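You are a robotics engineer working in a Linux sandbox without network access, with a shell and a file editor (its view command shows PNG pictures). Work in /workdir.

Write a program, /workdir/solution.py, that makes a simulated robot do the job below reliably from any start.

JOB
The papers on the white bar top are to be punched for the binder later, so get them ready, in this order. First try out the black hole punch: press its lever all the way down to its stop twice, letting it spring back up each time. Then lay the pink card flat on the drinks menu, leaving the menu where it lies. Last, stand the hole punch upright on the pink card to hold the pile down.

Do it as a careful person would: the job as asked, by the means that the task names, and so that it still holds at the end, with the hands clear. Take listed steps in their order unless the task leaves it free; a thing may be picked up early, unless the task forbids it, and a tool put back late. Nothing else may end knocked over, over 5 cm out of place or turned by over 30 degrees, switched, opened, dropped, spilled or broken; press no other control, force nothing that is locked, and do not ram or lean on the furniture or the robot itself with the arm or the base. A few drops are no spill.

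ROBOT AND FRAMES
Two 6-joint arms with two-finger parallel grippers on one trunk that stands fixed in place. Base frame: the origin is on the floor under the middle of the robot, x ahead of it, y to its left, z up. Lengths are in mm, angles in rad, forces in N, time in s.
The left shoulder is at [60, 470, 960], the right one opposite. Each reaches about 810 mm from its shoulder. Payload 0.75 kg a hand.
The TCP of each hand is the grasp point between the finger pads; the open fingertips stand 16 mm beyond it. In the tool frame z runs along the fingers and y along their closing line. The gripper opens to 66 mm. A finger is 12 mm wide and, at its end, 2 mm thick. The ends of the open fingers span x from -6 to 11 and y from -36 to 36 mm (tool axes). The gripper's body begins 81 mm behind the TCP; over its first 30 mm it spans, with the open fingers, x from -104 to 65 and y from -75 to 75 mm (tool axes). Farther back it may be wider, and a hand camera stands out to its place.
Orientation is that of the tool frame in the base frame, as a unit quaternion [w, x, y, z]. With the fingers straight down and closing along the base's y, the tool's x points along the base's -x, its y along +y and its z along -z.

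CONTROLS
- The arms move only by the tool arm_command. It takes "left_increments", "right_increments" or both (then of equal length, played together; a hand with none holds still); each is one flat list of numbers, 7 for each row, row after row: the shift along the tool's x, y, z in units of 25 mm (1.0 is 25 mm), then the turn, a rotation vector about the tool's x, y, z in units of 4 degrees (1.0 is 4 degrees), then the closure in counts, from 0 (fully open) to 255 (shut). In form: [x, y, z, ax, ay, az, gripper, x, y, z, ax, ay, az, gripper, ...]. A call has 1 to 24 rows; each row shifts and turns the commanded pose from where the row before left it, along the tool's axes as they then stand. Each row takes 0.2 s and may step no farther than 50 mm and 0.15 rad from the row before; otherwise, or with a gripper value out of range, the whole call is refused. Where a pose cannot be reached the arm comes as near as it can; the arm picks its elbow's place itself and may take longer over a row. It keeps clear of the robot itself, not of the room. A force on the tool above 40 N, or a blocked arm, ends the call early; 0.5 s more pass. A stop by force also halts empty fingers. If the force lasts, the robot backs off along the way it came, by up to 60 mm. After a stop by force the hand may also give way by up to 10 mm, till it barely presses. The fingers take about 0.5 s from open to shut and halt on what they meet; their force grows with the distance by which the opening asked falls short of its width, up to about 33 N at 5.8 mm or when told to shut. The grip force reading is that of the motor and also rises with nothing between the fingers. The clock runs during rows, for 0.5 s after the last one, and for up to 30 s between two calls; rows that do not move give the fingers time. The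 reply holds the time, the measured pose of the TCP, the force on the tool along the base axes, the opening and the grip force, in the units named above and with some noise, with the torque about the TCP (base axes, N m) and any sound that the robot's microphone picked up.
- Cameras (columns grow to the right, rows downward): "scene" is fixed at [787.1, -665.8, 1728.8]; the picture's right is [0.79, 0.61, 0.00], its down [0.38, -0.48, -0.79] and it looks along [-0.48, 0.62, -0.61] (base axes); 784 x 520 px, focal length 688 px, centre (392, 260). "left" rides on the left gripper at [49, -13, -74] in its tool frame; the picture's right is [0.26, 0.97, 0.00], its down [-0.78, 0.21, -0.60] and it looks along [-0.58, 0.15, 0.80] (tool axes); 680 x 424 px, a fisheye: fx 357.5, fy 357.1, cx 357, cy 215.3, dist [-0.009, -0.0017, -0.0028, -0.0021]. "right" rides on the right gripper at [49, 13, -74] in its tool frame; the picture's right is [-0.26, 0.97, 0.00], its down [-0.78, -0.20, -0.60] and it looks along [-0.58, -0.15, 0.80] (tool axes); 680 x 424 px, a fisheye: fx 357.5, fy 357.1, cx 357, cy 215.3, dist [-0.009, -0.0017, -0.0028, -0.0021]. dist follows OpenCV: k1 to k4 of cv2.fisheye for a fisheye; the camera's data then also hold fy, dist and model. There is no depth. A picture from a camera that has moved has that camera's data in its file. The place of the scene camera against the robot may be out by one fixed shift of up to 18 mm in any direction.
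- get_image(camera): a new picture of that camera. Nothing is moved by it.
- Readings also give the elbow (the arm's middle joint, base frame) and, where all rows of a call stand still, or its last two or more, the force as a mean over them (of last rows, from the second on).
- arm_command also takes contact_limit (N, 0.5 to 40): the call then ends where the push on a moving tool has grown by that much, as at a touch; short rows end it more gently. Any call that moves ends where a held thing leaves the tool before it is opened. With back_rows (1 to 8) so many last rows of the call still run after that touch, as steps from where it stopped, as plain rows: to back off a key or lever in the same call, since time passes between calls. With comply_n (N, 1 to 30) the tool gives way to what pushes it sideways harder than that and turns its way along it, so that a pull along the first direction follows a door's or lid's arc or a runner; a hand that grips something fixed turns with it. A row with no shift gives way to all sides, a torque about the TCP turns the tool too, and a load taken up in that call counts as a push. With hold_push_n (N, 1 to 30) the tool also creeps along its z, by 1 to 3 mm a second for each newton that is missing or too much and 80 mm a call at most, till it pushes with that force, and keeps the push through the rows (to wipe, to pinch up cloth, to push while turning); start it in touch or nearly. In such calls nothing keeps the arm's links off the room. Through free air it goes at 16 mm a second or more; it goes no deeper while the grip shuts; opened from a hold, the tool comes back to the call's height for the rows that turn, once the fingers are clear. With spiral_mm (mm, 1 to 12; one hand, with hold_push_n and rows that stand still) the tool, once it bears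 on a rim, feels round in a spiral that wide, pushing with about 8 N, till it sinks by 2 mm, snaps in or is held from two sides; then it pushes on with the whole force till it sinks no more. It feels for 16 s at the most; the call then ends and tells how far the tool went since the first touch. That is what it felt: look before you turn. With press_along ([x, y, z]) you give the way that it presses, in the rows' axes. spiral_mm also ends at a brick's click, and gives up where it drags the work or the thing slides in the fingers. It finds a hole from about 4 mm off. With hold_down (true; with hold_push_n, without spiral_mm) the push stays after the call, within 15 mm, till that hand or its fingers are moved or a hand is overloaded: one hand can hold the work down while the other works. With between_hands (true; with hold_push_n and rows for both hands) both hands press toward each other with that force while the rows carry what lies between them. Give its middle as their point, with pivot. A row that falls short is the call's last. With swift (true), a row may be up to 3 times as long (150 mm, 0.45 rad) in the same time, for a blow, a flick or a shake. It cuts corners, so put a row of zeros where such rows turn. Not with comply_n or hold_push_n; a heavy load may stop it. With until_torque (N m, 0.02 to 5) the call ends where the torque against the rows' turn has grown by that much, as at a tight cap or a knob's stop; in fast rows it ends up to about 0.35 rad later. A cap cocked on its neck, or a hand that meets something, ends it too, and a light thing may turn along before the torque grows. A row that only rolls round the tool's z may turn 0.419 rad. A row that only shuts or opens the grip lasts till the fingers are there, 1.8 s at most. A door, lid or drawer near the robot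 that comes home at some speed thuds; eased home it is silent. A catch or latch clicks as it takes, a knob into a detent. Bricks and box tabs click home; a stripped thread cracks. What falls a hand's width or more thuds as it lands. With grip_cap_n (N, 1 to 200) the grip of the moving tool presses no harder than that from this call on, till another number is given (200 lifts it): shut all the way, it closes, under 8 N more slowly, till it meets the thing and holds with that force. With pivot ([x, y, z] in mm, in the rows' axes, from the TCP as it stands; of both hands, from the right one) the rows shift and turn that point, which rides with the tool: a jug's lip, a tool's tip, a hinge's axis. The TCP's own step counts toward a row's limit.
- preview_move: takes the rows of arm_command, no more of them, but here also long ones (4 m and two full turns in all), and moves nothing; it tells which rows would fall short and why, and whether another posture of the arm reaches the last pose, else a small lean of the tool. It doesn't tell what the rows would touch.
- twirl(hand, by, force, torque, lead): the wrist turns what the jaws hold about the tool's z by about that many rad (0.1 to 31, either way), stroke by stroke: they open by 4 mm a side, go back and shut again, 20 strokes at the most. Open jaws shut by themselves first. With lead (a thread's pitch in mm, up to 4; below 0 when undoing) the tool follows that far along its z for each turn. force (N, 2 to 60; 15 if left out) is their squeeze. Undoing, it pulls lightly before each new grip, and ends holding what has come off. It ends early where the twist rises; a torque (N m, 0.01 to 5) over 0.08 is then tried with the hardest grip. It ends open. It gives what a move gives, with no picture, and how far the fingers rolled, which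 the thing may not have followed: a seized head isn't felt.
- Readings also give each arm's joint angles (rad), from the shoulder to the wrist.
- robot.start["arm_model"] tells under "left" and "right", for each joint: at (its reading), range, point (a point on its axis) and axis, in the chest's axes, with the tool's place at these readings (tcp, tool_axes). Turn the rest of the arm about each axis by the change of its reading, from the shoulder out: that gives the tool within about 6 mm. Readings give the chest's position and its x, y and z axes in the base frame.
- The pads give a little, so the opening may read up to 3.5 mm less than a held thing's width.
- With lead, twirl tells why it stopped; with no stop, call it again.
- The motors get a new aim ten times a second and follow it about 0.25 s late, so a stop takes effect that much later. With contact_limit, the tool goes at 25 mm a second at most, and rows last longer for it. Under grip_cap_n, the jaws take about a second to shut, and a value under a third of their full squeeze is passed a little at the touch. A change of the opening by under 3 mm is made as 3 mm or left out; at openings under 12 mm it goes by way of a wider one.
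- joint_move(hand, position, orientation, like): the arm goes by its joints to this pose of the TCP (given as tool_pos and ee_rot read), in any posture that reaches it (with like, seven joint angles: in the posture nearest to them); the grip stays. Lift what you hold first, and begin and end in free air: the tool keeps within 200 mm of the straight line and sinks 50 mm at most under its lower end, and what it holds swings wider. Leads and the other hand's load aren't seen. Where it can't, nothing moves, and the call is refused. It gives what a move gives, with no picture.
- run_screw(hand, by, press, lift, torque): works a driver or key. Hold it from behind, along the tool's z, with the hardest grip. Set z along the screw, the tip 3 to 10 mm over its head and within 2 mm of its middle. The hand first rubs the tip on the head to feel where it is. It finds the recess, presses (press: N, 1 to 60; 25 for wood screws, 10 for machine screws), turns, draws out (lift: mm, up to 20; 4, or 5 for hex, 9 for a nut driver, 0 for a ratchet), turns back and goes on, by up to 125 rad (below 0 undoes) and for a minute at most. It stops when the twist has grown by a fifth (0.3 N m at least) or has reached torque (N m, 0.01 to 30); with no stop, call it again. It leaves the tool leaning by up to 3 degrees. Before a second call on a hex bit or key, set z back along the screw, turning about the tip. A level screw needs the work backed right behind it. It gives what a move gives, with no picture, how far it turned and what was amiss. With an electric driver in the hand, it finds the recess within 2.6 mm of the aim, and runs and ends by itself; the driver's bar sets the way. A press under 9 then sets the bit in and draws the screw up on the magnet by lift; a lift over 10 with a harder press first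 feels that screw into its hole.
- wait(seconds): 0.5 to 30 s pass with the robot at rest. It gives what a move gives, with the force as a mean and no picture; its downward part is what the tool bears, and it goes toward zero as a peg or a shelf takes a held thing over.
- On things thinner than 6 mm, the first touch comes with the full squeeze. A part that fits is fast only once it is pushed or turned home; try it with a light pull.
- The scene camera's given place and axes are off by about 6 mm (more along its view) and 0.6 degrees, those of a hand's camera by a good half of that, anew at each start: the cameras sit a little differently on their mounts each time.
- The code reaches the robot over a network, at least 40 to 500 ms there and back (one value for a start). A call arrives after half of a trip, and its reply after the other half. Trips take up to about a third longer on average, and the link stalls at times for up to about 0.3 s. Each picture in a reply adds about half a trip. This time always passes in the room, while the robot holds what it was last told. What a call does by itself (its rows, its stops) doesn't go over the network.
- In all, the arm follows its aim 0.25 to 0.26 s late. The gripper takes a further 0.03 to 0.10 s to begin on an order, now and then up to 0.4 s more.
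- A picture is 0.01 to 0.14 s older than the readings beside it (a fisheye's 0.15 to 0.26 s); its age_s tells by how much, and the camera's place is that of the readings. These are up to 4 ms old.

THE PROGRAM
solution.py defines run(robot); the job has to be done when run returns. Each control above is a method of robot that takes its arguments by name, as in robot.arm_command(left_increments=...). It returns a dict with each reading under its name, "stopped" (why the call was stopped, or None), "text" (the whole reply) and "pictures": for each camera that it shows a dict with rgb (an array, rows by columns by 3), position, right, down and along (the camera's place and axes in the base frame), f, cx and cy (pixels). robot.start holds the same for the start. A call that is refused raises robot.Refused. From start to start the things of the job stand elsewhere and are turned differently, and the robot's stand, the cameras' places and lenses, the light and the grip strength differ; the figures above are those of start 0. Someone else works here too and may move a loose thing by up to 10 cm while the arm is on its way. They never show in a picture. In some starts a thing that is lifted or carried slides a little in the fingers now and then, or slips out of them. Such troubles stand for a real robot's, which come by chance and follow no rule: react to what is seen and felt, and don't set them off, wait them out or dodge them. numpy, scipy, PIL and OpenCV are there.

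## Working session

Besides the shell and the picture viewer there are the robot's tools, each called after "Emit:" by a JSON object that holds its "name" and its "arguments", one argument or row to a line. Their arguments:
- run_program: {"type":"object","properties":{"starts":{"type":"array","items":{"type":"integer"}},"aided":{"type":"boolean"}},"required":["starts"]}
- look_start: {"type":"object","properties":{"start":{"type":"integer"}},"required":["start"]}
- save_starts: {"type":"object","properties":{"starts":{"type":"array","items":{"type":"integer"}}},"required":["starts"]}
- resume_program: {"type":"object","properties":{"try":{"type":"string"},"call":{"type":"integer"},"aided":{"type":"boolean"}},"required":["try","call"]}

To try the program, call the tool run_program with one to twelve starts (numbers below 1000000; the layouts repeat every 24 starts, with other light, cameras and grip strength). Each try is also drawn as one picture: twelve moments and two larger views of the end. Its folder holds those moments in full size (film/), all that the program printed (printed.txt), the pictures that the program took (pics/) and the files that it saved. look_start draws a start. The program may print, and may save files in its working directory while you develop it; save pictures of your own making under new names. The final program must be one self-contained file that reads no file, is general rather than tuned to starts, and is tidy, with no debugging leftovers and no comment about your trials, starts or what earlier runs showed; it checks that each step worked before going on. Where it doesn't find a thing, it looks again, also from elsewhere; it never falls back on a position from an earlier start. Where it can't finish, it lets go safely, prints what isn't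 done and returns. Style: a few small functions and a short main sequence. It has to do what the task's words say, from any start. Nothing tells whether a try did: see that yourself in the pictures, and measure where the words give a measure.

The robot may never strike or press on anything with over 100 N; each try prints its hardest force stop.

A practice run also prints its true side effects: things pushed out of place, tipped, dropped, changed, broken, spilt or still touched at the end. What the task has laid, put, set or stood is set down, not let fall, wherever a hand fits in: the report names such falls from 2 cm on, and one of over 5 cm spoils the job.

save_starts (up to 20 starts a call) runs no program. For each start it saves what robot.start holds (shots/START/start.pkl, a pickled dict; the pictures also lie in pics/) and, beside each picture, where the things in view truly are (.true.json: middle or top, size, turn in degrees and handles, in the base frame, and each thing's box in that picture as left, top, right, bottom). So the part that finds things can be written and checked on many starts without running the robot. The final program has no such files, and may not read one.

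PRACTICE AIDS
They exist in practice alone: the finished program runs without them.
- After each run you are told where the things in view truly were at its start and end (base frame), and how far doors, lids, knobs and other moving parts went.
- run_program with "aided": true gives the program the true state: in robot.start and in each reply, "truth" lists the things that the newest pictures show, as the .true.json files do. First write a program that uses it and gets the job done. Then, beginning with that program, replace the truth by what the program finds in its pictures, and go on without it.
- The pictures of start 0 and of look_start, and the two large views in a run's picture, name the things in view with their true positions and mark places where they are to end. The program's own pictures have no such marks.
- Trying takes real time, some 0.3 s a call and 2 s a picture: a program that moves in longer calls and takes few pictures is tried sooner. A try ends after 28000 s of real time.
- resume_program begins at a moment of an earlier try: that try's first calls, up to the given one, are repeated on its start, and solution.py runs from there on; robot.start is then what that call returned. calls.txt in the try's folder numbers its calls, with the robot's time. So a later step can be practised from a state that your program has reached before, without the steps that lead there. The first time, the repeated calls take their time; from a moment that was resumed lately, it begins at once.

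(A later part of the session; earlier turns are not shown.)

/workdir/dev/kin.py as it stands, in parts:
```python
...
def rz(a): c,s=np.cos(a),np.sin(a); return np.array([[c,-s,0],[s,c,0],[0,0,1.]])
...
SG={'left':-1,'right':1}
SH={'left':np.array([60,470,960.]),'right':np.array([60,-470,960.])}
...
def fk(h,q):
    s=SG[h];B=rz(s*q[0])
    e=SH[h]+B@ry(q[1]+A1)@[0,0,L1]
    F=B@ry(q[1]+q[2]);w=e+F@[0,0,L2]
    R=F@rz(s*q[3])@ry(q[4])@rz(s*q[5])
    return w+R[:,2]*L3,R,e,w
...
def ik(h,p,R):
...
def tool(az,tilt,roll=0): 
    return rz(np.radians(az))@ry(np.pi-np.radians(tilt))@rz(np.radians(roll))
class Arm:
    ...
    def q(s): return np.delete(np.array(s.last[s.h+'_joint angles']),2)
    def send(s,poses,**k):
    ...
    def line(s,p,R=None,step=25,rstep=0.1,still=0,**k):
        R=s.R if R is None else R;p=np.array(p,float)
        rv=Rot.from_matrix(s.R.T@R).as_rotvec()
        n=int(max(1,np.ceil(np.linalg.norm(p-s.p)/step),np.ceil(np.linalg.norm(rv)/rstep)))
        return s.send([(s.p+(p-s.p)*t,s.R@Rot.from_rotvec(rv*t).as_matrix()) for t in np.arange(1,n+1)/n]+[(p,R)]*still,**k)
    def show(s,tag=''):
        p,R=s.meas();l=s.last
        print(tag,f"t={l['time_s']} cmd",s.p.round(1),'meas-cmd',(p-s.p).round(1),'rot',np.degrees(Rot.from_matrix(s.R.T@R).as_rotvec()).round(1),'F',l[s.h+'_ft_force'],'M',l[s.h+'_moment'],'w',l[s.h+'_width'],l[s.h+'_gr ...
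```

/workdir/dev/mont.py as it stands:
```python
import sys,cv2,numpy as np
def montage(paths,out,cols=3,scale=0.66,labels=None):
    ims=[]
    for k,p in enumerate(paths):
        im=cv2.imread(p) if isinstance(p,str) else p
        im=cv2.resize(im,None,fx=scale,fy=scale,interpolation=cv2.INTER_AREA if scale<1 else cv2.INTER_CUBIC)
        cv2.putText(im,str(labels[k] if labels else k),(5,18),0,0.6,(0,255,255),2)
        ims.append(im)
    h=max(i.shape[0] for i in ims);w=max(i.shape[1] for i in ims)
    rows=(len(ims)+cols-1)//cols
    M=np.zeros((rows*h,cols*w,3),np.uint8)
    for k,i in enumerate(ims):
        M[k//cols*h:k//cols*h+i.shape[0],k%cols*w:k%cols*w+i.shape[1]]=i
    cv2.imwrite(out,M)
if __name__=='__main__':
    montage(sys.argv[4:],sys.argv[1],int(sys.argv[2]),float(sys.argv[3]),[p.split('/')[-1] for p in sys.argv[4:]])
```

View /workdir/runs/003_start0/film.png

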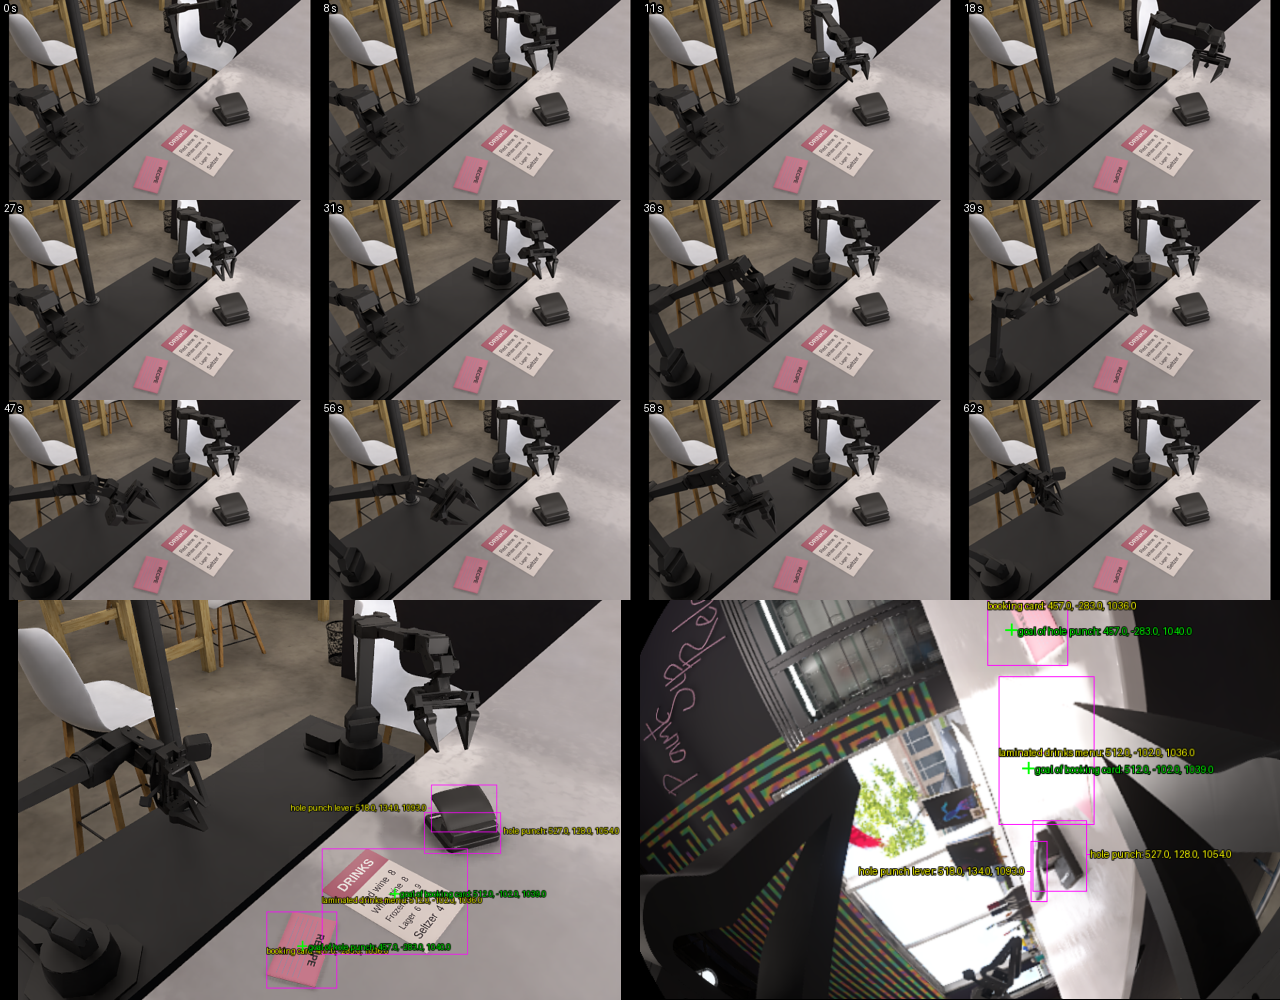

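```bash
cd /workdir/dev; python3 -c "
from mont import *
import pickle
rec=pickle.load(open('../runs/003_start0/rec.pkl','rb'))
a=[r for r in rec if r['hand']!='scene']
print(a[0].keys(), a[0]['pictures'].keys())
montage([r['pictures'][r['hand']]['rgb'][...,::-1].copy() for r in a],'/tmp/z.png',3,0.76,[r['tag'] for r in a])
"
```

```text
dict_keys(['stopped', 'text', 'taken', 'truth', 'pictures', 'tag', 'hand', 'cmd', 'state']) dict_keys(['left'])
```

View /tmp/z.png

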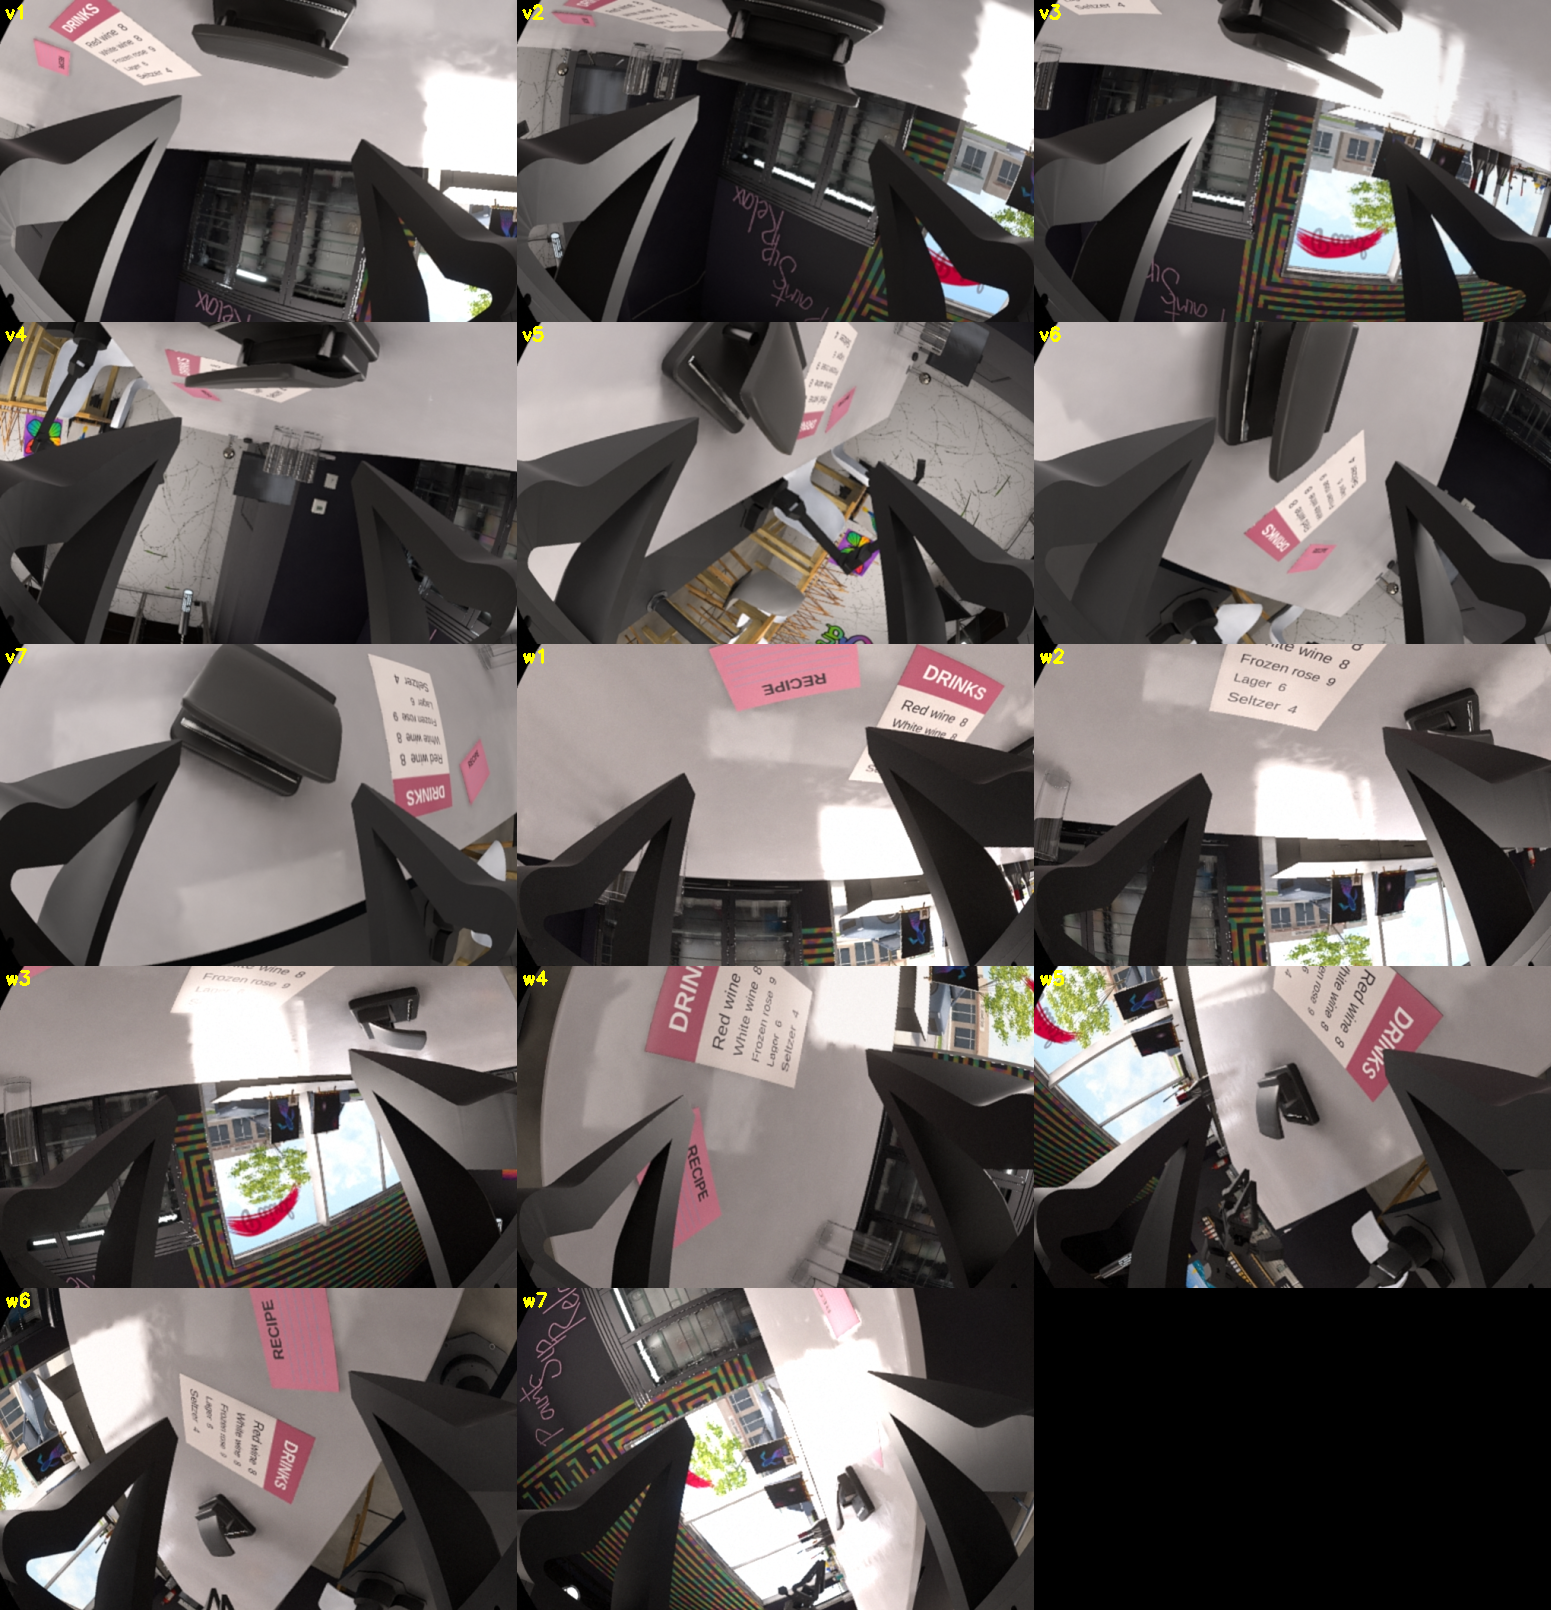

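```bash
cd /workdir/dev; cat > vis0.py <<'E'
import numpy as np, cv2, pickle, json
from scipy.optimize import least_squares
from kin import *
class Cam:
    def __init__(s,pic):
        s.rgb=pic['rgb'];s.p=np.array(pic['position'],float)
        s.R=Rot.from_matrix(np.column_stack([pic['right'],pic['down'],pic['along']])).as_matrix()
        s.f=np.array([pic['f'],pic.get('fy',pic['f'])]);s.c=np.array([pic['cx'],pic['cy']])-0.5
        s.k=pic.get('dist')
    def warp(s,t): k=s.k;t2=t*t;return t*(1+t2*(k[0]+t2*(k[1]+t2*(k[2]+t2*k[3]))))
    def project(s,P,p=None,R=None):
        v=(P-(s.p if p is None else p))@(s.R if R is None else R)
        if s.k is None: return v[...,:2]/np.maximum(v[...,2:],1e-3)*s.f+s.c
        r=np.maximum(np.hypot(v[...,0],v[...,1]),1e-9)
        return v[...,:2]*(s.warp(np.minimum(np.arctan2(r,v[...,2]),1.5))/r)[...,None]*s.f+s.c
    def rays(s,uv):
        m=(uv-s.c)/s.f
        if s.k is None: return np.concatenate([m,np.ones_like(m[...,:1])],-1)
        r=np.maximum(np.linalg.norm(m,axis=-1,keepdims=True),1e-9);t=r.copy()
        for _ in range(6): t+=r-s.warp(t)
        return np.concatenate([m/r*np.sin(t),np.cos(t)],-1)
def hit(p,R,rays,z):
    d=rays@R.T;return p[:2]+d[...,:2]*((z-p[2])/np.minimum(d[...,2],-0.05))[...,None]
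def pinkness(rgb):
    f=cv2.GaussianBlur(rgb.astype(np.float32),(0,0),0.8)+8
    return np.log(f[...,0]/f[...,1]),np.log(f[...,2]/f[...,1])
def truth(i):
    T={}
    for c in ['scene','left','right']:
        for t in json.load(open(f'/workdir/shots/{i}/pics/000_{c}.true.json'))['things']: T.setdefault(t['name'],t)
    return T
def start(i): return pickle.load(open(f'/workdir/shots/{i}/start.pkl','rb'))
def ortho(cam,x0=250,x1=850,y0=-650,y1=550,z=1035,res=2):
    X,Y=np.meshgrid(np.arange(x0,x1,res),np.arange(y0,y1,res),indexing='ij')
    uv=cam.project(np.stack([X,Y,np.full(X.shape,z)],-1).astype(float)).astype(np.float32)
    return cv2.remap(cam.rgb,uv[...,0],uv[...,1],cv2.INTER_LINEAR)
E
python3 - <<'E'
from vis0 import *
from mont import *
ims=[]
for i in range(24):
    c=Cam(start(i)['pictures']['scene']);o=ortho(c,x1=1000,res=2.5)[...,::-1].copy()
    for n,t in truth(i).items():
        if 'size' in t:
            P=np.array([[1,1],[1,-1],[-1,-1],[-1,1]])*np.array(t['size'][:2])/2@rz(np.radians(t['yaw']))[:2,:2].T+t['centre'][:2]
            cv2.polylines(o,[((P-[250,-650])/2.5)[:,::-1].round().astype(np.int32)],True,(0,255,0),1)
    ims.append(o)
montage(ims,'/tmp/z.png',4,0.82)
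E
```

```text
(no output)
```

View /tmp/z.png

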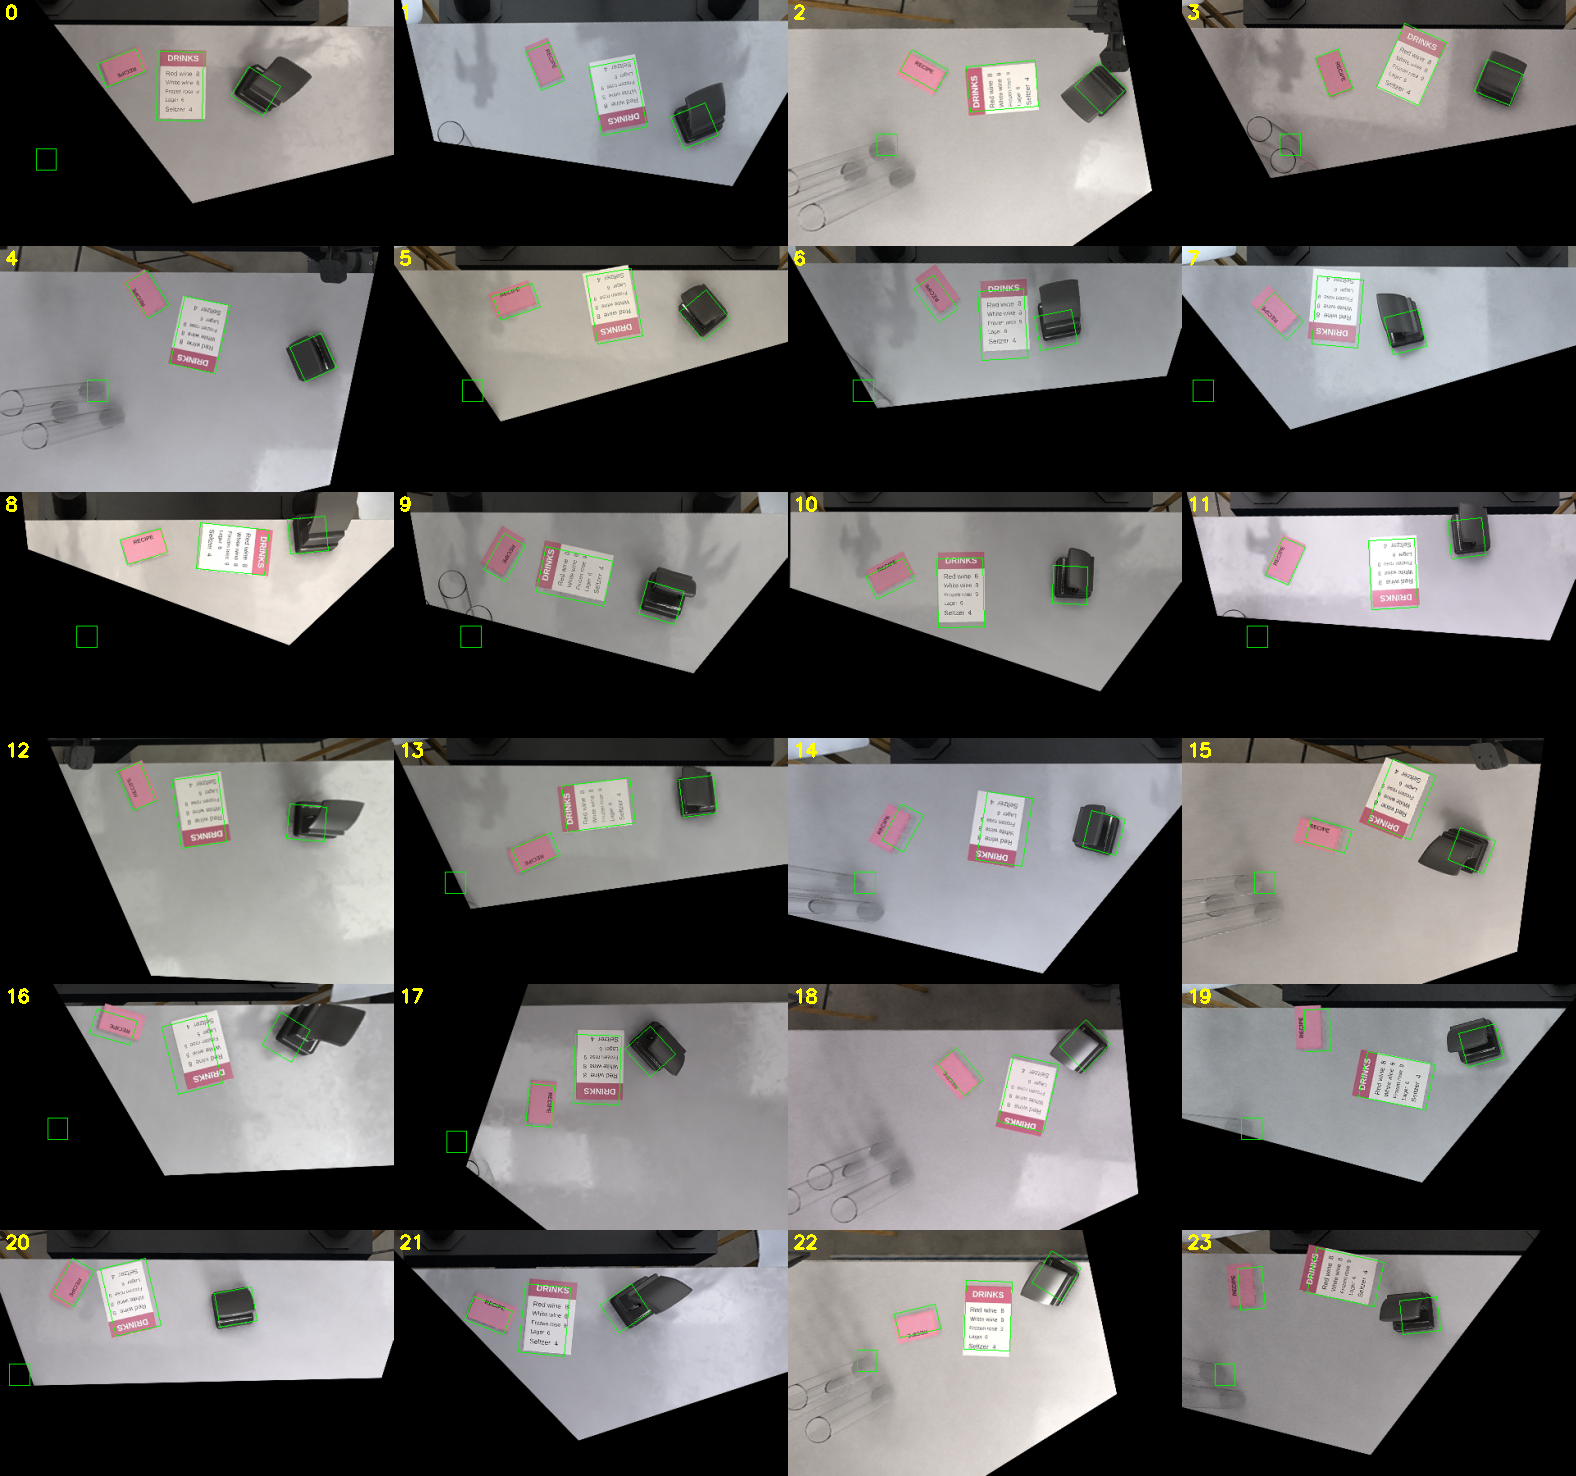

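```bash
cd /workdir/dev; cat >> kin.py <<'E'
def jgo(a,p,R,still=2,prefer=None):
    sols=ik(a.h,np.array(p,float),R)
    if not sols: return False
    q0=min(ik(a.h,a.p,a.R) or [a.q()],key=lambda q:np.abs(q-a.q()).sum())
    q1=min(sols,key=lambda q:np.abs(q-q0).sum())
    n=200;P=[fk(a.h,q0+(q1-q0)*t)[:2] for t in np.linspace(0,1,n)]
    if min(x[0][2] for x in P)<min(P[0][0][2],P[-1][0][2],1150)-10 or q0[4]*q1[4]<0: return False
    out=[];lp,lR=a.p,a.R
    for x,Q in P:
        if np.linalg.norm(x-lp)>30 or np.linalg.norm(Rot.from_matrix(lR.T@Q).as_rotvec())>0.11: out.append((x,Q));lp,lR=x,Q
    a.send(out+[(np.array(p,float),R)]*(1+still));return True
E
cat > e2.py <<'E'
def run(robot):
    T={t['name']:t for t in robot.start['truth']}
    rec=[];rng=np.random.default_rng(1)
    M=np.array(T['laminated drinks menu']['centre']);C=np.array(T['booking card']['centre']);P=np.array(T['hole punch']['centre'])
    for h in ['right','left']:
        a=Arm(robot,h);p0,R0=a.p,a.R;k=0
        a.line(a.p+[0,0,30])
        cp=np.array([49,13*SG[h],-74.]);cz=np.array([-.58,-.15*SG[h],.8])
        for trial in range(3000):
            tg=(M+C)/2 if h=='right' else (M+P)/2
            az=np.degrees(np.arctan2(*(tg-SH[h])[1::-1]))
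            R=tool(az+rng.uniform(-70,70),rng.uniform(0,75),rng.uniform(-170,170));d=R@(cz+[.15,0,.1]);d/=np.linalg.norm(d)
            if d[2]>-0.72: continue
            p=tg-d*rng.uniform(230,330)-R@cp
            if p[2]<1165 or p[0]<250 or p[0]>600: continue
            if (p+R@[-104,0,-81])[2]<1160: continue
            if not jgo(a,p,R): continue
            a.show(f'{h}{k}')
            r=robot.get_image(camera=h);r['tag']=f'{h}{k}';r['hand']=h;r['cmd']=(a.p,a.R);r['state']={k:v for k,v in a.last.items() if k!='pictures'};rec.append(r)
            k+=1
            if k==12: break
        jgo(a,p0+[0,0,30],R0)
    pickle.dump((robot.start,rec),open('rec.pkl','wb'))
E
cat kin.py e2.py > ../solution.py
```

```text
(no output)
```

Emit:
{"name": "run_program", "arguments": {
  "starts": [6,17],
  "aided": true
}}

```text
start 6: the program ran to its end; ended at 164 s after 60 calls; force stops 0; side effects: none; picture: runs/004_start6/film.png
truly, at the start (base frame, mm): hole punch lever middle [495.0, 165.0, 1093.0], turned to -0.0 degrees (shut 0.0, open 16.0); booking card middle [410.0, -200.0, 1036.0], turned -144.0 degrees; laminated drinks menu middle [488.0, 4.0, 1036.0], turned 93.0 degrees; hole punch middle [505.0, 167.0, 1054.0], turned -79.0 degrees; tall glass middle [690.0, -421.0, 1110.0], turned 180.0 degrees
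truly, at the end (base frame, mm): hole punch lever middle [495.0, 165.0, 1093.0], turned to -0.0 degrees (shut 0.0, open 16.0); booking card middle [410.0, -200.0, 1036.0], turned -144.0 degrees; laminated drinks menu middle [488.0, 4.0, 1036.0], turned 93.0 degrees; hole punch middle [505.0, 167.0, 1054.0], turned -79.0 degrees; tall glass middle [690.0, -421.0, 1110.0], turned 180.0 degrees
truly, parts that move: hole punch lever turns from 0 (shut) to 16 (open) degrees: -0 at the start, -0 to -0 on the way, -0 at the end
  0.623 -0.099  1.993 -0.243] stop None pics []
left0 t=83.5 cmd [ 439.1  168.4 1176.8] meas-cmd [-1.1  1.8 -1.9] rot [-0.5 -0.4  0.1] F [-4.7, 3.4, -0.1] M [0.27, 0.2, -0.2] w 66.1 0.1 q [0.4   0.161 1.189 0.716 1.403 0.71 ] stop None pics []
left1 t=89.5 cmd [ 427.3  163.1 1170.9] meas-cmd [-1.  -0.  -1.2] rot [-0.1  0.4 -0.1] F [-10.7, 10.9, -12.1] M [-0.23, -0.15, -0.03] w 66.1 0.0 q [ 0.756  0.274  0.871 -0.143  1.66  -0.897] stop None pics []
left2 t=94.8 cmd [ 379.1   96.2 1200.1] meas-cmd [ 0.3 -2.7 -5.1] rot [-1.   0.1  0.3] F [1.6, -1.7, 1.6] M [0.21, 0.1, 0.05] w 66.1 0.1 q [ 0.899  0.532  0.326 -0.084  1.962  0.805] stop None pics []
left3 t=99.0 cmd [ 438.5  191.7 1189.9] meas-cmd [  6.   -5.2 -13.8] rot [ 0.3  1.5 -0.7] F [4.9, -4.2, -0.1] M [-0.07, -0.2, 0.2] w 66.1 0.0 q [ 0.51   0.501  0.468  0.332  1.993 -0.403] stop None pics []
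left4 t=102.1 cmd [ 429.4  200.9 1211.2] meas-cmd [ 2.6 -2.9 -5.6] rot [-0.4  0.9 -0.4] F [-10.9, 4.0, -10.9] M [-0.14, -0.23, 0.19] w 66.1 0.0 q [0.44  0.506 0.379 0.522 2.066 0.037] stop None pics []
left5 t=108.7 cmd [ 484.4  177.  1170.1] meas-cmd [  5.1  -3.6 -15.1] rot [ 1.6 -0.8 -0.1] F [12.5, -7.2, 6.3] M [0.09, 0.0, 0.05] w 66.1 0.1 q [ 0.565  0.223  1.07   0.106  1.272 -2.398] stop None pics []
left6 t=118.8 cmd [ 401.9   76.8 1203.8] meas-cmd [-0.  -1.  -2.2] rot [-0.1 -0.7  0.4] F [-2.5, 4.0, -0.7] M [0.24, 0.13, 0.07] w 66.1 0.0 q [ 0.93   0.26   0.874 -0.199  1.391  2.023] stop None pics []
left7 t=122.3 cmd [ 423.8  170.4 1198.5] meas-cmd [  6.6  -3.4 -12.4] rot [-1.6 -0.4 -0.5] F [14.1, -7.9, 7.4] M [0.26, 0.23, -0.19] w 66.1 0.0 q [ 0.443 -0.002  1.412  0.695  1.112  1.272] stop None pics []
left8 t=132.3 cmd [ 450.1  196.3 1235.3] meas-cmd [-0.9 -1.2 -0.7] rot [0.2 0.4 0.2] F [-1.5, 1.7, 0.3] M [0.0, 0.17, -0.01] w 66.1 0.0 q [ 0.686  0.211  0.789 -0.171  1.597 -2.044] stop None pics []
left9 t=136.5 cmd [ 442.5  158.3 1170.3] meas-cmd [-0.7 -1.1 -0.8] rot [-0.1  0.6  0.2] F [-15.2, 14.8, -15.0] M [-0.25, -0.22, -0.1] w 66.1 0.1 q [ 0.719  0.452  0.565 -0.086  1.854 -0.944] stop None pics []
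left10 t=142.6 cmd [ 419.8  123.4 1217.7] meas-cmd [  2.5  -6.4 -14.8] rot [ 0.7 -1.3  0.8] F [6.1, -8.6, 4.2] M [-0.01, 0.13, 0.03] w 66.1 0.0 q [ 0.958  0.117  1.166 -0.527  1.199 -2.674] stop None pics []
left11 t=156.8 cmd [ 500.6  162.4 1198.3] meas-cmd [-1.2 -2.1 -2.3] rot [ 0.3 -0.6  0.6] F [-15.3, 5.8, -11.1] M [-0.05, -0.23, 0.13] w 66.1 0.1 q [0.457 0.304 0.876 0.447 1.353 2.679] stop None pics []

start 17: the program ran to its end; ended at 141 s after 64 calls; force stops 0; side effects: none; picture: runs/004_start17/film.png
truly, at the start (base frame, mm): hole punch lever middle [462.0, 122.0, 1093.0], turned to -0.0 degrees (shut 0.0, open 16.0); booking card middle [619.0, -206.0, 1036.0], turned -5.0 degrees; laminated drinks menu middle [510.0, -31.0, 1036.0], turned -92.0 degrees; hole punch middle [455.0, 130.0, 1054.0], turned 42.0 degrees; tall glass middle [730.0, -460.0, 1110.0], turned 180.0 degrees
truly, at the end (base frame, mm): hole punch lever middle [462.0, 122.0, 1093.0], turned to -0.0 degrees (shut 0.0, open 16.0); booking card middle [619.0, -206.0, 1036.0], turned -5.0 degrees; laminated drinks menu middle [510.0, -31.0, 1036.0], turned -92.0 degrees; hole punch middle [455.0, 130.0, 1054.0], turned 42.0 degrees; tall glass middle [730.0, -460.0, 1110.0], turned 180.0 degrees
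truly, parts that move: hole punch lever turns from 0 (shut) to 16 (open) degrees: -0 at the start, -0 to -0 on the way, -0 at the end
11 0.241 1.119 0.705 1.36  0.766] stop None pics []
left0 t=57.7 cmd [ 419.8  120.6 1189. ] meas-cmd [-1.7  0.9 -2.1] rot [0.5 0.3 0.2] F [-7.0, 10.1, -5.9] M [0.24, 0.39, 0.09] w 66.0 0.0 q [ 0.92   0.401  0.648 -0.382  1.74  -1.412] stop None pics []
left1 t=61.9 cmd [ 408.2   92.  1217.7] meas-cmd [  3.7  -5.9 -16.1] rot [ 0.8 -1.8  0.7] F [10.5, -18.3, 13.1] M [0.2, 0.39, 0.18] w 66.0 0.2 q [ 1.007  0.178  1.082 -0.515  1.222 -2.695] stop None pics []
left2 t=74.7 cmd [ 491.3  126.  1198.3] meas-cmd [-0.3 -1.  -1.4] rot [ 0.2 -0.6  0.4] F [-1.5, 0.3, 1.5] M [0.26, 0.01, 0.01] w 66.0 0.0 q [0.522 0.382 0.749 0.442 1.396 2.707] stop None pics []
left3 t=87.6 cmd [ 435.3  141.3 1250.6] meas-cmd [  5.7  -6.1 -14.6] rot [ 1.  -1.8  0.2] F [14.7, -14.4, 14.7] M [0.12, 0.34, 0.03] w 66.0 0.1 q [ 0.785  0.185  0.894 -0.169  1.36  -2.698] stop None pics []
left4 t=97.7 cmd [ 422.    87.1 1199.5] meas-cmd [  4.7  -4.9 -16.8] rot [-1.3 -2.   0.2] F [15.5, -15.1, 12.2] M [0.43, 0.18, -0.03] w 66.0 0.1 q [0.789 0.173 1.114 0.073 1.11  2.269] stop None pics []
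left5 t=100.5 cmd [ 381.2   59.5 1185.5] meas-cmd [  2.9  -5.5 -10.7] rot [-1.  -0.7 -0.2] F [7.8, -10.1, 7.0] M [-0.2, -0.04, -0.04] w 66.0 0.0 q [ 0.976  0.171  1.131 -0.197  1.143  1.974] stop None pics []
left6 t=107.2 cmd [ 409.4  137.5 1197.5] meas-cmd [ 0.7 -3.3 -7. ] rot [0.5 0.9 0. ] F [4.7, -5.6, 5.7] M [0.31, 0.26, 0.12] w 66.0 0.0 q [ 0.826  0.56   0.286 -0.166  2.035 -0.883] stop None pics []
left7 t=109.7 cmd [ 372.4  134.7 1208.2] meas-cmd [  2.6  -8.  -14.1] rot [1.5 1.2 0.5] F [11.2, -20.7, 16.2] M [0.22, 0.41, 0.17] w 66.0 0.0 q [ 1.038  0.26   0.874 -0.513  1.703 -1.054] stop None pics []
left8 t=117.7 cmd [ 431.5   54.4 1184.2] meas-cmd [-0.5 -1.5 -2.5] rot [-0.4 -0.5  0.3] F [6.2, -6.6, 9.7] M [0.33, 0.33, -0.04] w 66.0 0.1 q [ 0.852  0.468  0.586 -0.023  1.511  2.115] stop None pics []
left9 t=126.0 cmd [ 347.3   99.2 1229.3] meas-cmd [ 0.9 -4.7 -7.2] rot [0.5 0.7 0.7] F [0.2, 3.9, -4.4] M [-0.2, -0.19, -0.32] w 66.0 0.1 q [ 1.206  0.609  0.246 -0.864  2.046 -1.395] stop None pics []
left10 t=134.2 cmd [ 431.9   55.9 1188.1] meas-cmd [ 0.2 -2.5 -3. ] rot [-0.7 -0.9  0.4] F [-4.0, 2.6, -1.3] M [0.42, 0.2, 0.07] w 66.0 0.1 q [0.829 0.731 0.051 0.037 1.82  1.997] stop None pics []
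left11 t=137.5 cmd [ 325.2   80.9 1207.7] meas-cmd [ 91.7 -30.2 -50.2] rot [  51.8   -3.  -143.8] F [-0.4, 1.4, -7.4] M [0.33, 0.25, 0.16] w 66.0 0.0 q [ 0.929  0.714  0.168 -0.182  1.855  1.26 ] stop None pics []
```

```bash
cd /workdir/dev; cut -c1-200 ../runs/004_start17/printed.txt | head -14; tail -8 ../runs/004_start17/calls.txt; python3 -c "
from mont import *
import pickle
s,rec=pickle.load(open('../runs/004_start6/rec.pkl','rb'))
montage([r['pictures'][r['hand']]['rgb'][...,::-1].copy() for r in rec],'/tmp/z.png',4,0.57,[r['tag'] for r in rec])
s,rec=pickle.load(open('../runs/004_start17/rec.pkl','rb'))
print(rec[-1]['state']['text'][-900:])
"
```

```text
right0 t=4.6 cmd [ 504.5 -205.2 1176.6] meas-cmd [-0.8 -2.9 -0.7] rot [ 0.6 -0.3  0.2] F [-18.1, -5.6, -9.9] M [-0.27, 0.12, 0.21] w 66.0 0.0 q [0.262 0.372 0.876 0.761 1.564 0.728] stop None pics []
right1 t=6.4 cmd [ 487.8 -210.5 1201.8] meas-cmd [  9.    0.9 -20.7] rot [1.4 1.  1.5] F [3.4, -0.1, -7.2] M [0.24, -0.17, -0.11] w 66.0 0.0 q [0.278 0.36  0.855 0.716 1.592 0.789] stop None pics []
right2 t=14.2 cmd [ 509.8 -199.6 1167.5] meas-cmd [  4.7   3.8 -18. ] rot [-2.1 -0.3 -0.4] F [12.4, 8.6, 4.7] M [0.15, 0.0, 0.03] w 66.0 0.1 q [ 0.616  0.264  1.033 -0.204  1.285 -1.89 ] stop None pic
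right3 t=22.1 cmd [ 475.1 -219.9 1228.7] meas-cmd [  7.    2.9 -16.3] rot [1.8 0.1 0.8] F [9.6, 3.5, 2.1] M [-0.15, -0.04, -0.04] w 66.0 0.0 q [0.265 0.216 1.002 0.737 1.471 1.084] stop None pics []
right4 t=26.3 cmd [ 506.9 -145.8 1212.2] meas-cmd [-1.6 -0.5 -1.8] rot [-0.3 -0.5 -0.5] F [-15.6, -14.5, -15.1] M [0.06, 0.1, 0.06] w 66.0 0.1 q [ 0.698  0.309  0.815 -0.201  1.295  3.019] stop None p
right5 t=29.5 cmd [ 444.9 -205.9 1214.6] meas-cmd [  5.2   5.1 -12. ] rot [ 1.4 -1.   0.2] F [13.2, 8.0, 7.6] M [-0.19, 0.09, 0.09] w 66.0 0.1 q [ 0.435 -0.131  1.562  0.572  0.833  1.628] stop None p
right6 t=31.8 cmd [ 456.3 -193.9 1223. ] meas-cmd [-1.5 -0.8 -2.3] rot [ 0.2 -0.5 -0.5] F [-10.0, -6.3, -9.2] M [0.1, -0.08, 0.02] w 66.0 0.1 q [ 0.531 -0.127  1.491  0.271  0.798  2.227] stop None pi
right7 t=34.2 cmd [ 513.4 -115.2 1182.8] meas-cmd [0.7 0.6 0.6] rot [ 0.1 -0.4 -0.1] F [-16.1, -14.8, -13.9] M [0.26, -0.17, 0.1] w 66.0 0.1 q [ 0.688  0.583  0.389 -0.07   1.56   2.299] stop None pic
right8 t=37.7 cmd [ 481.9 -157.2 1188.3] meas-cmd [  5.6   5.  -18.7] rot [2.3 0.5 0.7] F [24.3, 14.7, 14.7] M [-0.27, 0.19, 0.02] w 66.0 0.0 q [0.506 0.374 0.796 0.361 1.492 1.121] stop None pics []
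right9 t=40.7 cmd [ 544.2 -273.5 1211.4] meas-cmd [-1.7  0.7  0.6] rot [ 0.3 -0.5  0. ] F [-25.5, -0.1, -13.7] M [-0.05, -0.17, -0.29] w 66.0 0.0 q [0.037 0.578 0.581 1.15  1.744 1.309] stop None pics
right10 t=44.3 cmd [ 475.9 -109.1 1172.9] meas-cmd [  4.    5.4 -18.6] rot [ 1.8 -1.2 -0.6] F [17.9, 15.9, 10.7] M [-0.14, 0.3, -0.05] w 66.0 0.0 q [ 0.796  0.278  1.052 -0.246  1.127  2.206] stop Non
right11 t=47.8 cmd [ 485.5 -200.1 1177.8] meas-cmd [  7.2   2.1 -14.5] rot [1.4 0.4 1.1] F [20.2, 8.7, 8.5] M [-0.08, -0.15, -0.14] w 66.0 0.1 q [0.311 0.241 1.119 0.705 1.36  0.766] stop None pics []
left0 t=57.7 cmd [ 419.8  120.6 1189. ] meas-cmd [-1.7  0.9 -2.1] rot [0.5 0.3 0.2] F [-7.0, 10.1, -5.9] M [0.24, 0.39, 0.09] w 66.0 0.0 q [ 0.92   0.401  0.648 -0.382  1.74  -1.412] stop None pics []
left1 t=61.9 cmd [ 408.2   92.  1217.7] meas-cmd [  3.7  -5.9 -16.1] rot [ 0.8 -1.8  0.7] F [10.5, -18.3, 13.1] M [0.2, 0.39, 0.18] w 66.0 0.2 q [ 1.007  0.178  1.082 -0.515  1.222 -2.695] stop None p
57 126.2 s get_image
58 131.8 s arm_command
59 134.2 s arm_command
60 134.3 s get_image
61 136.6 s arm_command
62 137.5 s arm_command
63 137.7 s get_image
64 140.7 s arm_command
time_s: 137.5
left_tool_pos: [416.9, 50.7, 1157.5]
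left_ee_rot: [0.163, -0.202, 0.955, -0.141]
left_ft_force: [-0.4, 1.4, -7.4]
left_moment: [0.33, 0.25, 0.16]
left_width: 66.0
left_grasp_force: 0.0
left_joint angles: [0.929, 0.714, 0.0, 0.168, -0.182, 1.855, 1.26]
left_elbow: [205.0, 276.9, 1148.1]
left hand out of reach, approached as far as the arm can: row 1 (row 1: the arm is stretched; short by 4.0 mm and 0.07 rad)
right_tool_pos: [300.7, -470.5, 1187.6]
right_ee_rot: [-0.002, 0.001, 1.0, 0.002]
right_ft_force: [0.9, -0.2, 0.7]
right_moment: [0.01, 0.02, -0.01]
right_width: 66.0
right_grasp_force: 0.0
right_joint angles: [-0.003, -0.3, 0.0, 1.449, 0.003, 1.998, -0.002]
right_elbow: [28.0, -470.0, 1264.1]
left joints allow a turn about the tool's z of: [4.189, -1.745]
chest position: [-0.0, -0.1, 960.0]
chest axes: [[1.0, 0.0, 0.0], [0.0, 1.0, 0.0], [0.0, 0.0, 1.0]]
```

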